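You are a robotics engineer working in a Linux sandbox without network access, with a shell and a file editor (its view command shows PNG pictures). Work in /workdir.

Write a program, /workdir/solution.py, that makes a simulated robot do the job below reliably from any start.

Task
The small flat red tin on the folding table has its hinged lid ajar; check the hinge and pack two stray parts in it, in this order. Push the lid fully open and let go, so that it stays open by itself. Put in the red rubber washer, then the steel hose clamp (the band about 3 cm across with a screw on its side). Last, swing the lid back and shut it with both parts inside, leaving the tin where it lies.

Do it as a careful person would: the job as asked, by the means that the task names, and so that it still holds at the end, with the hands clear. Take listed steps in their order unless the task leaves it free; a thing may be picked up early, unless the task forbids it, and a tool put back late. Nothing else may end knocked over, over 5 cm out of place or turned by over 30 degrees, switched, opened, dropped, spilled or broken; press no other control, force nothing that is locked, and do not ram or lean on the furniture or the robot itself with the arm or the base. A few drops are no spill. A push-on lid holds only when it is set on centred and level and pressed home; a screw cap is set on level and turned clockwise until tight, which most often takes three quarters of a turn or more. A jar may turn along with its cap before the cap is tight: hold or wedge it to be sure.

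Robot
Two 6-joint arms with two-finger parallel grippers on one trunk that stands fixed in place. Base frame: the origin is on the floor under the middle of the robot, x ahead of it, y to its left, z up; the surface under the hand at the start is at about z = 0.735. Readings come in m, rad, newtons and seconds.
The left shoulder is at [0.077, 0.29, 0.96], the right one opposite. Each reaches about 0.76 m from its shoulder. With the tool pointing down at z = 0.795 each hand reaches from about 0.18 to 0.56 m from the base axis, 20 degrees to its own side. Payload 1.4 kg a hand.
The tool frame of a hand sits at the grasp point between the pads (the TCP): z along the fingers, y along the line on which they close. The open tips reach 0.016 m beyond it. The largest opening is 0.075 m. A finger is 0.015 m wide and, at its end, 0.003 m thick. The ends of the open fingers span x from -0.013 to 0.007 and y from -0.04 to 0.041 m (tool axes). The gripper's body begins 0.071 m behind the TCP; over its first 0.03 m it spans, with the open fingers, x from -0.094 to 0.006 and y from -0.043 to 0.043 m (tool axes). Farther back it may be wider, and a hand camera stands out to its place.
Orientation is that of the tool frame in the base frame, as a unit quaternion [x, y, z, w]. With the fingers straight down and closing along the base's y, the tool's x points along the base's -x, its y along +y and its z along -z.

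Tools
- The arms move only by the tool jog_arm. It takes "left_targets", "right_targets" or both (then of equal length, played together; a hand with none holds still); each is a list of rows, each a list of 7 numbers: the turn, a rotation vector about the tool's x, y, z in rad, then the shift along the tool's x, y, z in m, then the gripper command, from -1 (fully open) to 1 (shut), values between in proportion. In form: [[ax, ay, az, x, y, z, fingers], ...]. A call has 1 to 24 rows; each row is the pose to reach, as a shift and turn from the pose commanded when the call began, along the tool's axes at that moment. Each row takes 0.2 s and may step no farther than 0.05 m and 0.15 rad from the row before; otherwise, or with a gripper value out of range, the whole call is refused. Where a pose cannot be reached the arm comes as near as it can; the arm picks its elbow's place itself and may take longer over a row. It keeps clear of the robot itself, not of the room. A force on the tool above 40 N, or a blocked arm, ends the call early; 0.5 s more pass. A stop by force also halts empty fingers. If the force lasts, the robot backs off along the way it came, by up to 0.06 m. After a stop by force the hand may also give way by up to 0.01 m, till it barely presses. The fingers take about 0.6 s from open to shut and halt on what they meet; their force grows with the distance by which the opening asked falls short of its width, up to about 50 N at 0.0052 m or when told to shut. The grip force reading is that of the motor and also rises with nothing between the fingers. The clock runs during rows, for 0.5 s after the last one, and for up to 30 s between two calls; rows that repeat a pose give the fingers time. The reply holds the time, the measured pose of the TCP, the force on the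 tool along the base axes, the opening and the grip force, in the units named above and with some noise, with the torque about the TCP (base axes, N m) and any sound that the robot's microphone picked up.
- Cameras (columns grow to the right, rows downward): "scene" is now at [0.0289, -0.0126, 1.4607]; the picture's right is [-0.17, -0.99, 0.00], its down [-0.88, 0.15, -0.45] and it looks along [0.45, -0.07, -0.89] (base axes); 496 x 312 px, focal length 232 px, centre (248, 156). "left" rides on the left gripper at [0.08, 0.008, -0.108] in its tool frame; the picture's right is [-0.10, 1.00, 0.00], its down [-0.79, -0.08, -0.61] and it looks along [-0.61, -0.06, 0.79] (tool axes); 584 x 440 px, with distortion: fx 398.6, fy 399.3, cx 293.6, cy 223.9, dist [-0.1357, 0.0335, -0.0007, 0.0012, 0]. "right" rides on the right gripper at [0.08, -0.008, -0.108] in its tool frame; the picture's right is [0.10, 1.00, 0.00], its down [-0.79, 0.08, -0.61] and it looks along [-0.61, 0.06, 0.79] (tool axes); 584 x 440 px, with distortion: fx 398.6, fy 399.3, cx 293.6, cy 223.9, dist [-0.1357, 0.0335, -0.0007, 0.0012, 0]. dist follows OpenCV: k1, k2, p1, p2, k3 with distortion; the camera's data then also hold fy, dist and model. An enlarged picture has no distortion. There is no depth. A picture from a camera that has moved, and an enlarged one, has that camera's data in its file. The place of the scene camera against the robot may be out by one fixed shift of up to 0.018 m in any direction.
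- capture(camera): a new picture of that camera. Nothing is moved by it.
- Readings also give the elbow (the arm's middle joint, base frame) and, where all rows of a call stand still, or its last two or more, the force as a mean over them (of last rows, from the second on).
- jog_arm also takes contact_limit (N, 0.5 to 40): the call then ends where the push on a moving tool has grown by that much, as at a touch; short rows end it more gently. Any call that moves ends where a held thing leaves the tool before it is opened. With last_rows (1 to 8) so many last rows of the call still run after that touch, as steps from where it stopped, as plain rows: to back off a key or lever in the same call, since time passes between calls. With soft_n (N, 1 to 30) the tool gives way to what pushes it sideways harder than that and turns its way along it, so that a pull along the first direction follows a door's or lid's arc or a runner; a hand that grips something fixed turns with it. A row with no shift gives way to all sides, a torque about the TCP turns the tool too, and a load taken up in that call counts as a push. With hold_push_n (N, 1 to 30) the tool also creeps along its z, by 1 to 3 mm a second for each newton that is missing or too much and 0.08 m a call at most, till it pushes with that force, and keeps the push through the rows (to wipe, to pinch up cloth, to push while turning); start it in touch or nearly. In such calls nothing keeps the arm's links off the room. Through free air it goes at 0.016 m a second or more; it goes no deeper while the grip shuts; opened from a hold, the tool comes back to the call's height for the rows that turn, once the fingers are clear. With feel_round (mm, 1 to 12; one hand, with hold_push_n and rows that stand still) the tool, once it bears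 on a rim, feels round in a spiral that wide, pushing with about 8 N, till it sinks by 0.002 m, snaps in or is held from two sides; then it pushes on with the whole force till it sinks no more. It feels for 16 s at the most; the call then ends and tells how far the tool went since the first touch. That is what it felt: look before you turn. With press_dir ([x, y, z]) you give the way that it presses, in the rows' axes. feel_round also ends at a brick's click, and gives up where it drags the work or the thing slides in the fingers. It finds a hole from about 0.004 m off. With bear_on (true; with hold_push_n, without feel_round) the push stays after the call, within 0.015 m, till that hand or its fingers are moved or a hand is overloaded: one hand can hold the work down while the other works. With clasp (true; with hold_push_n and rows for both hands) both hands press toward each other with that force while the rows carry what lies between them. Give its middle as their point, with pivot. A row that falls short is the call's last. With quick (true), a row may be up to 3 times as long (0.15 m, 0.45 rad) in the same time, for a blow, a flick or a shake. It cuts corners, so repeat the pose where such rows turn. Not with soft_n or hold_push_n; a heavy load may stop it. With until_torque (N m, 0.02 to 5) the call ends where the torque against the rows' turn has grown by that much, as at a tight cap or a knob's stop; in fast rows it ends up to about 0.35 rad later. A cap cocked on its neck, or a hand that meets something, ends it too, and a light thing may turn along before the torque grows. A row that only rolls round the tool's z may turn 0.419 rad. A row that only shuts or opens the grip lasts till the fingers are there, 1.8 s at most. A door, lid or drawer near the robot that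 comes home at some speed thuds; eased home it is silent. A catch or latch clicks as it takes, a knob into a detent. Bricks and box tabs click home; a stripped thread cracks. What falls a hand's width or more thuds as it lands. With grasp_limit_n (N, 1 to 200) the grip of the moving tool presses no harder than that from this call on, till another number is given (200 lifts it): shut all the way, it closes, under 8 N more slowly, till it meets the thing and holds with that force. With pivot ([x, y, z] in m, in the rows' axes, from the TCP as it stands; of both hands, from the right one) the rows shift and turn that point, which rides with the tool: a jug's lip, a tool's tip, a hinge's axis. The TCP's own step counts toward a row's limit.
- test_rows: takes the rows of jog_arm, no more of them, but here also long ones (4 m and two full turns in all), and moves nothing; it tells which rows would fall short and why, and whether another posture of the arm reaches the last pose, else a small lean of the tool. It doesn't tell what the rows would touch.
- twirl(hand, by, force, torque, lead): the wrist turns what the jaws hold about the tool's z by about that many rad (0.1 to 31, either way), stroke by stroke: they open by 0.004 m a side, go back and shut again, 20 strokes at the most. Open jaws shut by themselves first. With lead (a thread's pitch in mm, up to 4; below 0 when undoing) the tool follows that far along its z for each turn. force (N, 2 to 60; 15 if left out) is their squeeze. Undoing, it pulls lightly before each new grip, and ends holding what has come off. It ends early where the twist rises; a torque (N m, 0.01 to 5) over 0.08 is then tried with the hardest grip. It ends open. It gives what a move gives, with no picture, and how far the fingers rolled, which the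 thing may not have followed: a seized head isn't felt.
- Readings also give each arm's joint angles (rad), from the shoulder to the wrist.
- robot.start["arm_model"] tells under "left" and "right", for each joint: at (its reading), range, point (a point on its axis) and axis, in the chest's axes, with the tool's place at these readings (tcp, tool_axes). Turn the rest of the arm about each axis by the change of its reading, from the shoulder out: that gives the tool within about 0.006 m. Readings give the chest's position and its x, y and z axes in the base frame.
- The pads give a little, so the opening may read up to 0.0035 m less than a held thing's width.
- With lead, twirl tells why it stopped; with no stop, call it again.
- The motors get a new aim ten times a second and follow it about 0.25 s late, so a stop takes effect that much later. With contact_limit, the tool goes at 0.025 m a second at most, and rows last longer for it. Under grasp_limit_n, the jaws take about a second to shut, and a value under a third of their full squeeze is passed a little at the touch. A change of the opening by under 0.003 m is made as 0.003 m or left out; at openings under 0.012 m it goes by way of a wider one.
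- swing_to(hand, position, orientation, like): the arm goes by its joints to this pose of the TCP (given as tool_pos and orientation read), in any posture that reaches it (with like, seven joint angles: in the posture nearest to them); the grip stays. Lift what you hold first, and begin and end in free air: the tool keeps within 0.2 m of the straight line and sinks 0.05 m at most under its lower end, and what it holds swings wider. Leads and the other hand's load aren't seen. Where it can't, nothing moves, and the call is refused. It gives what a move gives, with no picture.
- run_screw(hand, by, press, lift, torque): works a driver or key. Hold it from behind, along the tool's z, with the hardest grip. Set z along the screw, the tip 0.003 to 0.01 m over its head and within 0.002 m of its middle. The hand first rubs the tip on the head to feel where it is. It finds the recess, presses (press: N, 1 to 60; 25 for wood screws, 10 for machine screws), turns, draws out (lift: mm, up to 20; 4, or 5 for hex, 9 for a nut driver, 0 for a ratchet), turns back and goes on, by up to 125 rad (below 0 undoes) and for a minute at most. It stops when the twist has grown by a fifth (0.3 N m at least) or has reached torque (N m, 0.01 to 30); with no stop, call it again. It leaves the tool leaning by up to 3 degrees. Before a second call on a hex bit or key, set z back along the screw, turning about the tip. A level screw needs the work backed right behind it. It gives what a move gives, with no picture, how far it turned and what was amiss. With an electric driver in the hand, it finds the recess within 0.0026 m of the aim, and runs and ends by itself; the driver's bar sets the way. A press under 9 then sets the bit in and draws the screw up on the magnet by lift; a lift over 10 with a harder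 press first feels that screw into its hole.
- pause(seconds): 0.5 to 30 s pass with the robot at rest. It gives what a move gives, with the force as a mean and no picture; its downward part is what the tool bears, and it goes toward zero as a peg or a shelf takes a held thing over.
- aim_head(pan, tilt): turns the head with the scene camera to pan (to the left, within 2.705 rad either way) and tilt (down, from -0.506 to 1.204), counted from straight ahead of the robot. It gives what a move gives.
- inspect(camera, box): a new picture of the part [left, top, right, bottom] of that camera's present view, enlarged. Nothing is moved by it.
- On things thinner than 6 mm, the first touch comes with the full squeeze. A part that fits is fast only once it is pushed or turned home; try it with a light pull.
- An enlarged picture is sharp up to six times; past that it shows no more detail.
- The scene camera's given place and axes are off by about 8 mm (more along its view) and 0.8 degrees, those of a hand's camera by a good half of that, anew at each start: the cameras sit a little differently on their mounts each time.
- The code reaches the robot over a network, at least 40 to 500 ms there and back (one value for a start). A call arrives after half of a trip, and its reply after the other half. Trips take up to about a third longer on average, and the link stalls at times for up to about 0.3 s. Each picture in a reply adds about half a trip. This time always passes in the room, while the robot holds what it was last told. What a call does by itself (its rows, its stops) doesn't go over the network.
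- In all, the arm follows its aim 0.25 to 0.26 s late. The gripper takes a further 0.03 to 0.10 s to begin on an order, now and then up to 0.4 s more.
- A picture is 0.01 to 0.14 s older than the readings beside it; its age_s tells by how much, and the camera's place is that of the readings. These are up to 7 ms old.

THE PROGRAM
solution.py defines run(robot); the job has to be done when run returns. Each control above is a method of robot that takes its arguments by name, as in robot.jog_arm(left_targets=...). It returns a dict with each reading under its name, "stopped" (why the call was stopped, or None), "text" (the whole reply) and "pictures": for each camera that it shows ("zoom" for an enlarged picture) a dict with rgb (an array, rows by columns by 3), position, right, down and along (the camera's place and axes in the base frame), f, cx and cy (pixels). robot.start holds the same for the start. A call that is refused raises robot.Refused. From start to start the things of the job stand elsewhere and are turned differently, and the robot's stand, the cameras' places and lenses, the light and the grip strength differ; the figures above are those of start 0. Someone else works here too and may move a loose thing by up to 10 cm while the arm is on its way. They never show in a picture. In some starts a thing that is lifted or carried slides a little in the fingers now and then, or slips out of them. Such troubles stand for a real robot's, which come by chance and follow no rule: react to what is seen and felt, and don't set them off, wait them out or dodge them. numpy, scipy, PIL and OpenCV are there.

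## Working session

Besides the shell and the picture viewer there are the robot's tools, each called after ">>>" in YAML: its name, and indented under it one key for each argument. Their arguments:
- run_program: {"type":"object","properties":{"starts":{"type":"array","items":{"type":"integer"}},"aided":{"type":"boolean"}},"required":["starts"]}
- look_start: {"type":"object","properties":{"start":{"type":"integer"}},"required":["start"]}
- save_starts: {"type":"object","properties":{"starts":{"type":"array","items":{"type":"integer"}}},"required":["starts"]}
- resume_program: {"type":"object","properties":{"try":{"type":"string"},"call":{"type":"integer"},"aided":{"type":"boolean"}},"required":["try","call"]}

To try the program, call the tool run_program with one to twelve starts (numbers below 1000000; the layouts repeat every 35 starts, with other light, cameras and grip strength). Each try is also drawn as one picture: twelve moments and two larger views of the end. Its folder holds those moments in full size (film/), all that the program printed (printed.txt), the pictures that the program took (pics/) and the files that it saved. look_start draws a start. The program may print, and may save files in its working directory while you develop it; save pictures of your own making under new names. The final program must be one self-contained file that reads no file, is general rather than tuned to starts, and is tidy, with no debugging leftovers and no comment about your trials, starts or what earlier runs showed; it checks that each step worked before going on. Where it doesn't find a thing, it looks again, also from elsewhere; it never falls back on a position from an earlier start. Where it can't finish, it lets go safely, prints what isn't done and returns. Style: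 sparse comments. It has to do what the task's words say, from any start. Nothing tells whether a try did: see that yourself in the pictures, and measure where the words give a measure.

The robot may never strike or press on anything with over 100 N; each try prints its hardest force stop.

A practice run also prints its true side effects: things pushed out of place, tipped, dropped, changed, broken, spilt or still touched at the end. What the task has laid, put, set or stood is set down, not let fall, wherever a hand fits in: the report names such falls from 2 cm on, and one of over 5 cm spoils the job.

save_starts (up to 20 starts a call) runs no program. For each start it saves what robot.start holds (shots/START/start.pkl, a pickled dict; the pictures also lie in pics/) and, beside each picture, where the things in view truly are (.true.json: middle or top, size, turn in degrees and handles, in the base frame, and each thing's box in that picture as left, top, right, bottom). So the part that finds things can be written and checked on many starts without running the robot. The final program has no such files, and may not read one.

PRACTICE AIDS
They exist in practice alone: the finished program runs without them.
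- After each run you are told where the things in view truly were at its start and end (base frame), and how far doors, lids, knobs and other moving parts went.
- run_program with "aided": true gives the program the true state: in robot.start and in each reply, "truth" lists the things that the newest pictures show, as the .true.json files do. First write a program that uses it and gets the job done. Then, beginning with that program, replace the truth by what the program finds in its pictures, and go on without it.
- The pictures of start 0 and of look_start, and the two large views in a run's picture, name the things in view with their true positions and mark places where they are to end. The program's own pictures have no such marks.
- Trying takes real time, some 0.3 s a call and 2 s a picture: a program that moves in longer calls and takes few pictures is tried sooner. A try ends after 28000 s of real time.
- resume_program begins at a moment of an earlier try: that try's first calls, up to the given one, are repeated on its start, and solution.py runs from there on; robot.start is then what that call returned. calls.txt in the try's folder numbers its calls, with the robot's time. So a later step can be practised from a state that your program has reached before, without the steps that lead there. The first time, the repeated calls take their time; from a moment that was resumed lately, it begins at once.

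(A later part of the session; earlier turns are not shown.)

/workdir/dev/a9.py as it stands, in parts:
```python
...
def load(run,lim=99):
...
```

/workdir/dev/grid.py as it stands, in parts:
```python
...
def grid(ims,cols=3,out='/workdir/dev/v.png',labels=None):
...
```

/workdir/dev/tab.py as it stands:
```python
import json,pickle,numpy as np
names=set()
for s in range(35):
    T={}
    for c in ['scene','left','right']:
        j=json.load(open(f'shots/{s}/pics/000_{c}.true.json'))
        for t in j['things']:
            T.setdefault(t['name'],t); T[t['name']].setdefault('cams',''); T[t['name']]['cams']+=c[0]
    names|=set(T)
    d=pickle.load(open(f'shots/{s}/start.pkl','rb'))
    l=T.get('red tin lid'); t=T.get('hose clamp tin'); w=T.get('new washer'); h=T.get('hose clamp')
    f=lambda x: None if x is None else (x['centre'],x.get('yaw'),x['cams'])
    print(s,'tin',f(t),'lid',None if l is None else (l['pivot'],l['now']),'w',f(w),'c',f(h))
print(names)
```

```bash
cd /workdir; cat dev/tinfit.py; cat dev/a9.py; cat dev/a3.py; cat dev/grid.py; python dev/tab.py
```

```text
import sys; sys.path.insert(0,'/workdir/dev')
from base import *; from grid import grid
from scipy.optimize import least_squares
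from scipy.ndimage import map_coordinates
TZ=0.735
def ring(a,b,r,z):
    t=np.linspace(0,np.pi/2,5); out=[]
    for k,(sx,sy) in enumerate([(1,1),(-1,1),(-1,-1),(1,-1)]):
        u=t+k*np.pi/2; out.append(np.c_[sx*(a-r)+r*np.cos(u),sy*(b-r)+r*np.sin(u),np.full(5,z)])
    return np.vstack(out)
# a,b,r,h,bottom fillet, lid a,b,r,z0,z1,fillet
S0=np.array([.06,.036,.007,.018,.001,.061,.037,.008,.016,.025,.002,.037,.019])
def verts(S,x,y,yaw,ang):
    a,b,r,h,f,la,lb,lr,z0,z1,lf,hy,hz=S
    B=np.vstack([ring(a-f,b-f,r-f,0),ring(a,b,r,f),ring(a,b,r,h)])
    Ld=np.vstack([ring(la,lb,lr,z0),ring(la,lb,lr,z1-lf),ring(la-.3*lf,lb-.3*lf,lr-.3*lf,z1-.3*lf),ring(la-lf,lb-lf,lr-lf,z1)])
    H=np.array([0,hy,hz]); Ld=(Ld-H)@rv([-ang,0,0]).T+H
    return np.vstack([B,Ld])@rv([0,0,yaw]).T+[x,y,TZ]
def outline(pic,V,step=5):
    uv=proj(pic,V).astype(np.float32); hulls=[cv2.convexHull(uv[a:b],returnPoints=False)[:,0]+a for a,b in [(0,60),(60,len(V))]]
    I=[];W=[];N=[]
    for h,o in [hulls,hulls[::-1]]:
        h2=np.roll(h,-1); d=uv[h2]-uv[h]; ln=np.linalg.norm(d,axis=1); cum=np.r_[0,np.cumsum(ln)]
        s=np.arange(0,cum[-1],step); k=np.searchsorted(cum,s,side='right')-1; w=(s-cum[k])/ln[k]
        p=uv[h[k]]+d[k]*w[:,None]; n=np.c_[d[k,1],-d[k,0]]/ln[k,None]
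        keep=np.array([cv2.pointPolygonTest(uv[o],(float(a),float(b)),True)<-1.5 for a,b in p])
        I.append(np.c_[h[k],h2[k]][keep]);W.append(w[keep]);N.append(n[keep])
    return np.vstack(I),np.concatenate(W),np.vstack(N)
def pts(V,I,W): return V[I[:,0]]*(1-W[:,None])+V[I[:,1]]*W[:,None]
def red(rgb):
    f=rgb.astype(np.float32); return (f[...,0]-f[...,1])/(f[...,0]+f[...,1]+12)
def edges(pic,p,n,rng):
    t=np.arange(-rng-4,rng+4.01,0.5); P=p[:,None]+n[:,None]*t[None,:,None]
    im=pic['rgb'].astype(np.float32)
    c=cv2.remap(cv2.GaussianBlur(im,(0,0),0.7),P[...,0].astype(np.float32),P[...,1].astype(np.float32),cv2.INTER_LINEAR,borderValue=(0,0,0))
    r=red(c); k=6
    g=np.linalg.norm(c[:,k+1:-k+1]-c[:,k-1:-k-1],axis=2)
    cin,cout=r[:,:-2*k],r[:,2*k:]
    ok=(cin>0.22)&(cout<0.17)&(c[:,2*k:].max(2)>45)
    sc=g*ok; j=np.clip(sc.argmax(1),1,sc.shape[1]-2); i=np.arange(len(p))
    a,b,d=g[i,j-1],g[i,j],g[i,j+1]; good=(sc[i,j]>4)&(b>=a)&(b>=d)
    off=t[k:-k][j]+0.25*(a-d)/(a-2*b+d-1e-6)
    return p+n*off[:,None],good
def moved(pic,x):
    R=rv(x[:3]); q=dict(pic); q['position']=pic['position']+x[3:6]
    M=Rot.from_matrix(np.c_[pic['right'],pic['down'],pic['along']]).as_matrix()
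    for k,v in zip(['right','down','along'],(R@M).T): q[k]=v
    return q
def truth(o):
    T={t['name']:t for t in o['truth']}; l=T['red tin lid']; t=T['hose clamp tin']
    return [t['centre'][0],t['centre'][1],np.arctan2(-l['axis'][1],-l['axis'][0]),np.radians(l['now'])],T
def coarse(pic,V):
    m=(red(cv2.GaussianBlur(pic['rgb'],(0,0),1))>0.25).astype(np.float32)
    uv=proj(pic,V); M=np.zeros(m.shape,np.float32)
    for a,b in [(0,60),(60,len(V))]: cv2.fillConvexPoly(M,cv2.convexHull(uv[a:b].astype(np.int32)),1)
    P=70; sc=cv2.matchTemplate(np.pad(m-0.3,P),M,cv2.TM_CCORR); j=np.unravel_index(sc.argmax(),sc.shape)
    du,dv=j[1]-P,j[0]-P
    return np.r_[(pic['right']*dv-pic['down']*du)/pic['f'],0,0,0]
def fitview(pic,V,sr=0.1,sp=0.02):
    x=coarse(pic,V)
    for rng in [14,10,6,4,3,3]:
        q=moved(pic,x); I,W,N=outline(q,V); X=pts(V,I,W); e,g=edges(q,proj(q,X),N,rng)
        f=lambda x: np.r_[((proj(moved(pic,x),X[g])-e[g])*N[g]).sum(1),x[:3]/sr,x[3:]/sp]
        r=least_squares(f,x,loss='cauchy',f_scale=max(rng/4,0.7),x_scale=[1,1,1,.2,.2,.2]); x=r.x
    return x,(I[g],W[g],N[g],e[g]),r.fun[:-6]
def draw(pic,V,e=None):
    im=pic['rgb'].copy(); I,W,N=outline(pic,V,3)
    for u,v in proj(pic,pts(V,I,W)): cv2.circle(im,(int(round(u)),int(round(v))),0,(0,255,0))
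    return im
import sys,re; sys.path.insert(0,'dev')
import lib0
from lib0 import *; from grid import grid
def prep(pic):
    f=cv2.GaussianBlur(pic['rgb'].astype(np.float32),(0,0),0.8)
    s=f[::4,::4].reshape(-1,3); ok=(s.max(1)<245)&(s.min(1)>60)&(s.max(1)<1.35*s.min(1)); w=np.median(s[ok]/s[ok].mean(1)[:,None],0); f=f/w
    C=f[...,0]-2*f[...,1]+f[...,2]; return np.dstack([C,C/(f[...,0]+f[...,1]+12)]).astype(np.float32)
def edges(pic,p,n,rng):
    t=np.arange(-rng-3,rng+3.01,0.5); P=(p[:,None]+n[:,None]*t[None,:,None]).astype(np.float32)
    c=cv2.remap(prep(pic),P[...,0],P[...,1],cv2.INTER_LINEAR,borderValue=(np.nan,np.nan)); C,r=c[...,0],c[...,1]; k=6
    g=np.nan_to_num(C[:,k-1:-k-1]-C[:,k+1:-k+1]); ok=(r[:,1:-2*k+1]>0.11)&(r[:,2*k:]<0.09)
    sc=g*ok; j=np.clip(sc.argmax(1),1,sc.shape[1]-2); i=np.arange(len(p))
    a,b,d=g[i,j-1],g[i,j],g[i,j+1]; good=(sc[i,j]>2.5)&(b>=a)&(b>=d)
    off=t[k:-k][j]+0.25*(a-d)/(a-2*b+d-1e-6)
    return p+n*off[:,None],good
lib0.edges=edges
def load(run,lim=99):
    rec=pickle.load(open(f'runs/{run}/rec.pkl','rb')); out=[]; last=None
    for n,k,o in rec:
        if 'left_tool_pos' in o: last=o
        if n=='capture' and k['camera']!='scene' and last[k['camera']+'_grip_width']>0.074:
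            try: tp=truth(o)[0]
            except KeyError: continue
            out.append((k['camera'],o['pictures'][k['camera']],last,tp))
    return rec[0][2],out
if __name__=='__main__':
    runs=[]
    for run in ['004_start1','006_start1','006_start20','007_start3']:
        st,vs=load(run); obs=[]
        for h,pic,l,tp in vs:
            x,ob,r=fitview(pic,verts(S0,*tp)); obs.append((h,pic,l,tp,x,ob))
        runs.append((run,st,obs))
    pickle.dump(runs,open('dev/obs.pkl','wb'))
    allo=[o for r in runs for o in r[2]]; S=S0.copy()
    for it in range(2):
        def f(z):
            S=z[:13]; X=z[13:].reshape(-1,6); out=[(S-S0)/np.array([.0002,.0002,.003,.0005,.001,.001,.001,.003,.002,.002,.002,.0005,.0005])]
            for (h,pic,l,tp,x0,(I,W,N,e)),x in zip(allo,X):
                out+=[((proj(moved(pic,x),pts(verts(S,*tp),I,W))-e)*N).sum(1)*2,x/[.1,.1,.1,.02,.02,.02]]
            return np.concatenate(out)
        import scipy.sparse as sp
        z=np.r_[S,np.ravel([o[4] for o in allo])]; A=sp.lil_matrix((len(f(z)),len(z))); A[:,:13]=1; k=13
        for i,o in enumerate(allo): n=len(o[5][0])+6; A[k:k+n,13+6*i:19+6*i]=1; k+=n
        r=least_squares(f,z,loss='soft_l1',f_scale=1,jac_sparsity=A,x_scale=np.r_[[1e-3]*13,[.01,.01,.01,.002,.002,.002]*len(allo)],max_nfev=25); S=r.x[:13]; print(np.round(S*1e3,2),np.median(abs(r.fun))/2)
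        allo=[(h,pic,l,tp,*fitview(pic,verts(S,*tp))[:2]) for h,pic,l,tp,_,_ in allo]
    k=0; out=[]
    for run,st,obs in runs: out.append((run,st,allo[k:k+len(obs)])); k+=len(obs)
    pickle.dump((S,out),open('dev/obs.pkl','wb'))
from tinfit import *
# xa, xb, zt, thick, k_out, slant
F0=np.array([0.006,-0.004,0.016,0.0028,0.19,0.75])
def fmodel(F,w):
    xa,xb,zt,th,k,sl=F; segs=[]
    for s in (-1,1):
        y=s*w/2
        segs+=[([xa,y+s*(th+k*0.002),zt-0.002],[xa,y+s*(th+k*0.024),zt-0.024],14,[0,s,0]),
               ([xa,y+s*0.0006,zt],[xa,y+s*(th-0.0006),zt],3,[0,0,1]),
               ([xa-0.002,y,zt],[xb+0.001,y,zt],6,[0,0,1]),
               ([xb-sl*0.001,y,zt-0.001],[xb-sl*0.016,y,zt-0.016],12,[-1,0,0])]
    P=np.vstack([np.linspace(a,b,n) for a,b,n,o in segs]); D=np.vstack([np.tile(np.subtract(b,a),(n,1)) for a,b,n,o in segs]); O=np.vstack([np.tile(o,(n,1)) for a,b,n,o in segs])
    return P,D/np.linalg.norm(D,axis=1)[:,None],O
def toolcam(pic,p,R):
    q=dict(pic); q['position']=R.T@(pic['position']-p)
    for k in ['right','down','along']: q[k]=R.T@pic[k]
    return q
def nomcam(pic,h):
    q=dict(pic); s=1 if h=='left' else -1
    q['position']=np.array([0.08,0.008*s,-0.1077]); q['along']=np.array([-0.609,-0.0597*s,0.791]); q['right']=np.array([-0.0975*s,0.9952,0]); q['down']=np.cross(q['along'],q['right']); return q
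def fit_f(q,F,w):
    P,D,O=fmodel(F,w); uv=proj(q,P); d=proj(q,P+D*1e-3)-uv; n=np.c_[d[:,1],-d[:,0]]; n/=np.linalg.norm(n,axis=1)[:,None]
    n*=np.sign(((proj(q,P+O*1e-3)-uv)*n).sum(1))[:,None]
    g=cv2.GaussianBlur(np.log(q['rgb'].astype(np.float32).mean(2)+15),(0,0),0.8)
    samp=lambda im,U: map_coordinates(im,[U[...,1],U[...,0]],order=1,mode='nearest')
    sh=np.stack(np.meshgrid(np.arange(-28,29.),np.arange(-28,29.)),-1).reshape(-1,1,2)
    U=uv+sh; sc=np.clip(samp(g,U+2*n)-samp(g,U-2*n),-0.3,0.6); half=len(P)//2
    s=np.vstack([np.repeat(sh[sc[:,a:b].sum(1).argmax()],half,0) for a,b in [(0,half),(half,2*half)]])
    t=np.arange(-3,3.01,0.25); U=(uv+s)[:,None]+n[:,None]*t[None,:,None]
    g=cv2.GaussianBlur(q['rgb'].astype(np.float32).mean(2),(0,0),0.7)
    gr=samp(g,U+0.6*n[:,None])-samp(g,U-0.6*n[:,None]); j=gr.argmax(1); ok=(gr.max(1)>8)&(j>0)&(j<len(t)-1)
    e=uv+s+n*t[j][:,None]
    return e,n,ok
if __name__=='__main__':
    data=[]
    for s in range(35):
        d=pickle.load(open(f'shots/{s}/start.pkl','rb'))
        for h in ['left','right']:
            q=nomcam(d['pictures'][h],h); data.append((s,h,q))
    F=F0.copy()
    for it in range(3):
        good=[]
        for s,h,q in data:
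            e,n,ok=fit_f(q,F,0.0749); P=fmodel(F,0.0749)[0]
            r=least_squares(lambda x:((proj(q,P[ok]-x)-e[ok])*n[ok]).sum(1),np.zeros(3),loss='cauchy',f_scale=0.7,x_scale=1e-3)
            inl=(np.abs(r.fun)<1).sum()
            if inl>(45 if it==0 else 55): good.append((q,e,n,ok,r.x,h,s))
        def f(x):
            P=fmodel(x[:6],0.0749)[0]; T=x[6:].reshape(-1,3)
            return np.concatenate([((proj(q,P[ok]-t)-e[ok])*n[ok]).sum(1) for (q,e,n,ok,*_),t in zip(good,T)]+[T.mean(0)[[0,2]]*1e5])
        r=least_squares(f,np.r_[F,np.ravel([g[4] for g in good])],loss='soft_l1',f_scale=0.5,x_scale=np.r_[[1e-3]*4,.1,.1,[1e-3]*3*len(good)],max_nfev=15)
        F=r.x[:6]; T=r.x[6:].reshape(-1,3); print(len(good),np.round(F,5),np.median(np.abs(r.fun)),T.std(0),T.mean(0),np.abs(T).max(0))
    print([(g[5][0],g[6]) for g in good])
    ims=[]
    for g,t in list(zip(good,T))[:6]:
        q=g[0]; im=cv2.resize(q['rgb'][150:270,150:450],None,fx=2,fy=2,interpolation=cv2.INTER_CUBIC)
        for u,v in (proj(q,fmodel(F,0.0749)[0]-t)-150+.5)*2-.5: cv2.circle(im,(int(round(u)),int(round(v))),1,(255,0,0))
        ims.append(im)
    grid(ims)
import sys,numpy as np,cv2
from PIL import Image
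def grid(ims,cols=3,out='/workdir/dev/v.png',labels=None):
    h=max(i.shape[0] for i in ims); w=max(i.shape[1] for i in ims)
    rows=(len(ims)+cols-1)//cols
    G=np.zeros((rows*h,cols*w,3),np.uint8)
    for k,i in enumerate(ims):
        i=np.ascontiguousarray(i[...,:3]).copy()
        if labels: cv2.putText(i,str(labels[k]),(5,18),0,0.55,(0,255,255),2)
        G[k//cols*h:k//cols*h+i.shape[0],k%cols*w:k%cols*w+i.shape[1]]=i
    Image.fromarray(G).save(out)
if __name__=='__main__':
    f=sys.argv[1:]
    grid([np.array(Image.open(x).convert('RGB')) for x in f],3,labels=[x.split('/')[-1] for x in f])
0 tin ([0.509, -0.013, 0.744], -4.0, 'slr') lid ([0.512, 0.024, 0.754], 44.7) w ([0.517, 0.119, 0.738], -90.0, 'slr') c ([0.456, 0.061, 0.739], 143.0, 'slr')
1 tin ([0.355, 0.047, 0.744], 6.0, 'slr') lid ([0.351, 0.084, 0.754], 44.7) w ([0.337, 0.216, 0.738], 34.0, 'slr') c ([0.385, 0.238, 0.739], 29.0, 'slr')
2 tin ([0.425, -0.134, 0.744], -5.0, 'slr') lid ([0.428, -0.098, 0.754], 45.0) w ([0.371, -0.042, 0.738], -16.0, 'slr') c ([0.481, 0.033, 0.739], 89.0, 'slr')
3 tin ([0.375, -0.084, 0.744], -5.0, 'slr') lid ([0.378, -0.048, 0.754], 45.0) w ([0.367, 0.145, 0.738], -85.0, 'slr') c ([0.356, -0.006, 0.739], 167.0, 'slr')
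4 tin ([0.363, -0.03, 0.744], -136.0, 'slr') lid ([0.389, -0.057, 0.754], 44.7) w ([0.279, 0.127, 0.738], 88.0, 'slr') c ([0.31, 0.165, 0.739], -169.0, 'slr')
5 tin ([0.425, -0.134, 0.744], -5.0, 'slr') lid ([0.428, -0.098, 0.754], 45.0) w ([0.408, -0.016, 0.738], -22.0, 'slr') c ([0.37, 0.154, 0.739], -93.0, 'slr')
6 tin ([0.403, -0.105, 0.744], 9.0, 'slr') lid ([0.397, -0.069, 0.754], 44.7) w ([0.295, -0.003, 0.738], 70.0, 'slr') c ([0.313, 0.045, 0.739], -112.0, 'slr')
7 tin ([0.349, -0.026, 0.744], -120.0, 'slr') lid ([0.381, -0.044, 0.754], 44.7) w ([0.458, 0.085, 0.738], 49.0, 'slr') c ([0.463, 0.131, 0.739], -36.0, 'slr')
8 tin ([0.447, -0.059, 0.744], 5.0, 'slr') lid ([0.444, -0.022, 0.754], 44.7) w ([0.314, 0.222, 0.738], 16.0, 'slr') c ([0.454, 0.121, 0.739], 66.0, 'slr')
9 tin ([0.458, -0.033, 0.744], -19.0, 'slr') lid ([0.47, 0.002, 0.754], 44.7) w ([0.397, 0.109, 0.738], 175.0, 'slr') c ([0.314, 0.132, 0.739], -39.0, 'slr')
10 tin ([0.331, -0.035, 0.744], -142.0, 'slr') lid ([0.354, -0.064, 0.754], 44.7) w ([0.295, 0.074, 0.738], -18.0, 'slr') c ([0.368, 0.132, 0.739], -64.0, 'slr')
11 tin ([0.367, 0.023, 0.744], -46.0, 'slr') lid ([0.394, 0.049, 0.754], 44.6) w ([0.316, 0.156, 0.738], 169.0, 'slr') c ([0.34, 0.211, 0.739], 131.0, 'slr')
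12 tin ([0.425, -0.134, 0.744], -5.0, 'slr') lid ([0.428, -0.098, 0.754], 45.0) w ([0.435, -0.049, 0.738], -51.0, 'slr') c ([0.355, 0.125, 0.739], 138.0, 'slr')
13 tin ([0.369, -0.035, 0.744], 15.0, 'slr') lid ([0.36, 0.001, 0.754], 44.7) w ([0.311, 0.155, 0.738], 109.0, 'slr') c ([0.374, 0.194, 0.739], -71.0, 'slr')
14 tin ([0.401, -0.05, 0.744], -161.0, 'slr') lid ([0.413, -0.085, 0.754], 44.7) w ([0.31, 0.055, 0.738], 172.0, 'slr') c ([0.431, 0.043, 0.739], -54.0, 'slr')
15 tin ([0.425, -0.084, 0.744], -5.0, 'slr') lid ([0.428, -0.048, 0.754], 45.0) w ([0.406, 0.061, 0.738], -56.0, 'slr') c ([0.355, 0.144, 0.739], -1.0, 'slr')
16 tin ([0.457, -0.039, 0.744], -16.0, 'slr') lid ([0.467, -0.003, 0.754], 44.7) w ([0.44, 0.107, 0.738], -73.0, 'slr') c ([0.391, 0.107, 0.739], 61.0, 'slr')
17 tin ([0.464, -0.042, 0.744], 10.0, 'slr') lid ([0.457, -0.006, 0.754], 44.7) w ([0.521, 0.185, 0.738], -32.0, 'slr') c ([0.452, 0.067, 0.739], -104.0, 'slr')
18 tin ([0.482, -0.024, 0.744], -69.0, 'slr') lid ([0.516, -0.011, 0.754], 44.7) w ([0.476, 0.174, 0.738], -112.0, 'slr') c ([0.501, 0.112, 0.739], 96.0, 'slr')
19 tin ([0.384, -0.016, 0.744], 173.0, 'slr') lid ([0.38, -0.053, 0.754], 44.7) w ([0.459, 0.124, 0.738], -10.0, 'slr') c ([0.51, -0.016, 0.739], 26.0, 'slr')
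20 tin ([0.376, -0.038, 0.744], 177.0, 'slr') lid ([0.374, -0.075, 0.754], 44.7) w ([0.378, 0.034, 0.738], 119.0, 'slr') c None
21 tin ([0.385, 0.007, 0.744], -178.0, 'slr') lid ([0.387, -0.03, 0.754], 44.7) w ([0.289, -0.021, 0.738], 118.0, 'slr') c ([0.43, 0.173, 0.739], -48.0, 'slr')
22 tin ([0.403, -0.035, 0.744], 170.0, 'slr') lid ([0.397, -0.072, 0.754], 44.7) w ([0.375, 0.164, 0.738], -54.0, 'slr') c ([0.367, 0.052, 0.739], 161.0, 'slr')
23 tin ([0.411, -0.071, 0.744], -158.0, 'slr') lid ([0.425, -0.105, 0.754], 44.7) w ([0.311, 0.122, 0.738], 8.0, 'slr') c ([0.406, 0.045, 0.739], 161.0, 'slr')
24 tin ([0.375, -0.034, 0.744], -5.0, 'slr') lid ([0.378, 0.002, 0.754], 45.0) w ([0.29, 0.217, 0.738], 129.0, 'slr') c ([0.452, 0.222, 0.739], 3.0, 'slr')
25 tin ([0.397, -0.026, 0.744], 158.0, 'slr') lid ([0.383, -0.06, 0.754], 44.7) w ([0.399, 0.099, 0.738], 94.0, 'slr') c ([0.499, -0.028, 0.739], 113.0, 'slr')
26 tin ([0.375, -0.134, 0.744], -5.0, 'slr') lid ([0.378, -0.098, 0.754], 45.0) w ([0.355, 0.113, 0.738], -166.0, 'slr') c ([0.295, -0.002, 0.739], 109.0, 'slr')
27 tin ([0.415, -0.021, 0.744], -31.0, 'slr') lid ([0.434, 0.011, 0.754], 44.7) w ([0.472, 0.152, 0.738], 155.0, 'slr') c ([0.552, -0.025, 0.739], 137.0, 'slr')
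28 tin ([0.362, 0.038, 0.744], -90.0, 'slr') lid ([0.399, 0.038, 0.754], 44.7) w ([0.471, 0.085, 0.738], -65.0, 'slr') c ([0.327, 0.145, 0.739], 91.0, 'slr')
29 tin ([0.41, -0.066, 0.744], 5.0, 'slr') lid ([0.407, -0.029, 0.754], 44.7) w ([0.44, 0.112, 0.738], 79.0, 'slr') c ([0.525, -0.051, 0.739], 152.0, 'slr')
30 tin ([0.426, -0.022, 0.744], 58.0, 'slr') lid ([0.394, -0.003, 0.754], 44.7) w ([0.365, 0.208, 0.738], 40.0, 'slr') c ([0.548, 0.172, 0.739], -170.0, 'slr')
31 tin ([0.423, 0.024, 0.744], 138.0, 'slr') lid ([0.398, -0.003, 0.754], 44.7) w ([0.478, 0.236, 0.738], -77.0, 'slr') c ([0.433, 0.23, 0.739], -42.0, 'slr')
32 tin ([0.448, -0.005, 0.744], -176.0, 'slr') lid ([0.45, -0.042, 0.754], 44.7) w ([0.423, 0.178, 0.738], -42.0, 'slr') c ([0.419, 0.073, 0.739], -12.0, 'slr')
33 tin ([0.425, -0.084, 0.744], -5.0, 'slr') lid ([0.428, -0.048, 0.754], 45.0) w ([0.361, 0.123, 0.738], -16.0, 'slr') c ([0.332, 0.012, 0.739], 171.0, 'slr')
34 tin ([0.438, 0.009, 0.744], -156.0, 'slr') lid ([0.453, -0.025, 0.754], 44.7) w ([0.44, 0.236, 0.738], 68.0, 'slr') c ([0.329, 0.059, 0.739], -1.0, 'slr')
{'large roller wheel', 'flux brush', 'hose clamp tin', 'rubber stopper', 'steel ferrule', 'large socket', 'brass slug', 'pocket screwdriver', 'dark nut', 'yellow pencil', 'bagged supply tube', 'rubber eraser block', 'green cap', 'carpenter pencil', 'steel coupler', 'hose clamp', 'new washer', 'square key', 'toilet flapper', 'flapper chain', 'rubber washer', 'red tin lid', 'left tool box latch'}
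```

```bash
cd /workdir; cat dev/lib0.py | tail -80; python - <<'E'
import sys; sys.path.insert(0,'dev')
import pickle,numpy as np,cv2
from grid import grid
ims=[];lab=[]
for s in [0,2,4,14,19,20,25,28,31]:
    d=pickle.load(open(f'shots/{s}/start.pkl','rb'))
    ims.append(d['pictures']['scene']['rgb']);lab.append(s)
grid(ims,3,labels=lab)
print(d.keys()); print(d['text'])
E
```

```text
    T={t['name']:t for t in o['truth']}; l=T['red tin lid']; t=T['hose clamp tin']
    return [t['centre'][0],t['centre'][1],np.arctan2(-l['axis'][1],-l['axis'][0]),np.radians(l['now'])],T
def coarse(pic,V):
    m=(red(cv2.GaussianBlur(pic['rgb'],(0,0),1))>0.25).astype(np.float32)
    uv=proj(pic,V); M=np.zeros(m.shape,np.float32)
    for a,b in [(0,60),(60,len(V))]: cv2.fillConvexPoly(M,cv2.convexHull(uv[a:b].astype(np.int32)),1)
    P=70; sc=cv2.matchTemplate(np.pad(m-0.3,P),M,cv2.TM_CCORR); j=np.unravel_index(sc.argmax(),sc.shape)
    du,dv=j[1]-P,j[0]-P
    return np.r_[(pic['right']*dv-pic['down']*du)/pic['f'],0,0,0]
def fitview(pic,V,sr=0.1,sp=0.02):
    x=coarse(pic,V)
    for rng in [14,10,6,4,3,3]:
        q=moved(pic,x); I,W,N=outline(q,V); X=pts(V,I,W); e,g=edges(q,proj(q,X),N,rng)
        f=lambda x: np.r_[((proj(moved(pic,x),X[g])-e[g])*N[g]).sum(1),x[:3]/sr,x[3:]/sp]
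        r=least_squares(f,x,loss='cauchy',f_scale=max(rng/4,0.7),x_scale=[1,1,1,.2,.2,.2]); x=r.x
    return x,(I[g],W[g],N[g],e[g]),r.fun[:-6]
def draw(pic,V,e=None):
    im=pic['rgb'].copy(); I,W,N=outline(pic,V,3)
    for u,v in proj(pic,pts(V,I,W)): cv2.circle(im,(int(round(u)),int(round(v))),0,(0,255,0))
    return im
# xa, xb, zt, thick, k_out, slant
F0=np.array([0.006,-0.004,0.016,0.0028,0.19,0.75])
def fmodel(F,w):
    xa,xb,zt,th,k,sl=F; segs=[]
    for s in (-1,1):
        y=s*w/2
        segs+=[([xa,y+s*(th+k*0.002),zt-0.002],[xa,y+s*(th+k*0.024),zt-0.024],14,[0,s,0]),
               ([xa,y+s*0.0006,zt],[xa,y+s*(th-0.0006),zt],3,[0,0,1]),
               ([xa-0.002,y,zt],[xb+0.001,y,zt],6,[0,0,1]),
               ([xb-sl*0.001,y,zt-0.001],[xb-sl*0.016,y,zt-0.016],12,[-1,0,0])]
    P=np.vstack([np.linspace(a,b,n) for a,b,n,o in segs]); D=np.vstack([np.tile(np.subtract(b,a),(n,1)) for a,b,n,o in segs]); O=np.vstack([np.tile(o,(n,1)) for a,b,n,o in segs])
    return P,D/np.linalg.norm(D,axis=1)[:,None],O
def toolcam(pic,p,R):
    q=dict(pic); q['position']=R.T@(pic['position']-p)
    for k in ['right','down','along']: q[k]=R.T@pic[k]
    return q
def nomcam(pic,h):
    q=dict(pic); s=1 if h=='left' else -1
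    q['position']=np.array([0.08,0.008*s,-0.1077]); q['along']=np.array([-0.609,-0.0597*s,0.791]); q['right']=np.array([-0.0975*s,0.9952,0]); q['down']=np.cross(q['along'],q['right']); return q
def fit_f(q,F,w):
    P,D,O=fmodel(F,w); uv=proj(q,P); d=proj(q,P+D*1e-3)-uv; n=np.c_[d[:,1],-d[:,0]]; n/=np.linalg.norm(n,axis=1)[:,None]
    n*=np.sign(((proj(q,P+O*1e-3)-uv)*n).sum(1))[:,None]
    g=cv2.GaussianBlur(np.log(q['rgb'].astype(np.float32).mean(2)+15),(0,0),0.8)
    samp=lambda im,U: map_coordinates(im,[U[...,1],U[...,0]],order=1,mode='nearest')
    sh=np.stack(np.meshgrid(np.arange(-28,29.),np.arange(-28,29.)),-1).reshape(-1,1,2)
    U=uv+sh; sc=np.clip(samp(g,U+2*n)-samp(g,U-2*n),-0.3,0.6); half=len(P)//2
    s=np.vstack([np.repeat(sh[sc[:,a:b].sum(1).argmax()],half,0) for a,b in [(0,half),(half,2*half)]])
    t=np.arange(-3,3.01,0.25); U=(uv+s)[:,None]+n[:,None]*t[None,:,None]
    g=cv2.GaussianBlur(q['rgb'].astype(np.float32).mean(2),(0,0),0.7)
    gr=samp(g,U+0.6*n[:,None])-samp(g,U-0.6*n[:,None]); j=gr.argmax(1); ok=(gr.max(1)>8)&(j>0)&(j<len(t)-1)
    e=uv+s+n*t[j][:,None]
    return e,n,ok
F0=np.array([0.0065,-0.0042,0.0157,0.0028,0.175,0.88])
def mount(pics,h):
    q=nomcam(pics[0],h); q['rgb']=np.max([p['rgb'] for p in pics],0)
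    e,n,ok=fit_f(q,F0,0.0749); P=fmodel(F0,0.0749)[0]
    r=least_squares(lambda x:((proj(q,P[ok]-x)-e[ok])*n[ok]).sum(1),np.zeros(3),loss='cauchy',f_scale=0.7,x_scale=1e-3)
    q['position']=q['position']+r.x
    return q['position'],Rot.from_matrix(np.c_[q['right'],q['down'],q['along']]).as_matrix(),(np.abs(r.fun)<1).sum()
def toolpose(pic,m):
    R=np.c_[pic['right'],pic['down'],pic['along']]@m[1].T
    return pic['position']-R@m[0],R
def go(L,h,p,R,n=3,**k):
    for i in range(n):
        L.move(h,p,R,**k)
        if np.linalg.norm(L.pose(h)[0]-p)<0.0015: break
def cloud():
    out=[]
    for d in np.arange(0,0.06,0.001):
        t=0.0028+0.175*d+0.25*max(0,d-0.028)
        for x in np.linspace(0.0065,-0.0042-0.88*d,12): out+=[[x,t,0.0157-d],[x,-t,0.0157-d]]
        for y in np.linspace(-t,t,5): out+=[[0.0065,y,0.0157-d],[-0.0042-0.88*d,y,0.0157-d]]
    return np.array(out)
CL=cloud()
def contact(R,H,S,a,rho,side):
    Z=np.array([0,0,1.]); er=S*np.cos(a)+Z*np.sin(a); en=Z*np.cos(a)-S*np.sin(a)
    P=(CL-[0,0,0.0157])@R.T; r=P@er+rho; n=P@en; m=r<0.074
    if side>0: off=np.min((np.where(r>0.071,-0.003,0.005)-n)[m])
    else: off=np.max((0.006-n)[m])
    return H+er*rho+en*off-R[:,2]*0.0157
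dict_keys(['stopped', 'text', 'time_s', 'left_tool_pos', 'left_orientation', 'left_force', 'left_torque', 'left_grip_width', 'left_gripper_force', 'left_joint angles', 'left_elbow', 'right_tool_pos', 'right_orientation', 'right_force', 'right_torque', 'right_grip_width', 'right_gripper_force', 'right_joint angles', 'right_elbow', 'chest position', 'chest axes', 'head pan, tilt', 'pictures', 'arm_model'])
time_s: 0.0
left_tool_pos: [0.3425, 0.2421, 0.9446]
left_orientation: [0.0, 1.0, 0.003, 0.003]
left_force: [0.0, -0.1, -0.3]
left_torque: [0.02, 0.01, 0.0]
left_grip_width: 0.0751
left_gripper_force: 0.0
left_joint angles: [0.178, 0.23, 0.0, 1.707, 1.199, 1.576, 0.178]
left_elbow: [0.139, 0.2861, 1.2169]
right_tool_pos: [0.3214, -0.0943, 0.9454]
right_orientation: [-0.002, 1.0, 0.001, 0.006]
right_force: [0.4, -0.6, 0.0]
right_torque: [0.0, -0.01, 0.0]
right_grip_width: 0.0751
right_gripper_force: 0.0
right_joint angles: [0.595, 0.365, 0.0, 1.529, 1.237, 1.576, 0.592]
right_elbow: [0.1542, -0.2358, 1.207]
chest position: [-0.0002, -0.0001, 0.9599]
chest axes: [[1.0, -0.0002, 0.0], [0.0002, 1.0, 0.0], [0.0, 0.0, 1.0]]
head pan, tilt: [0.129, 1.038]
```

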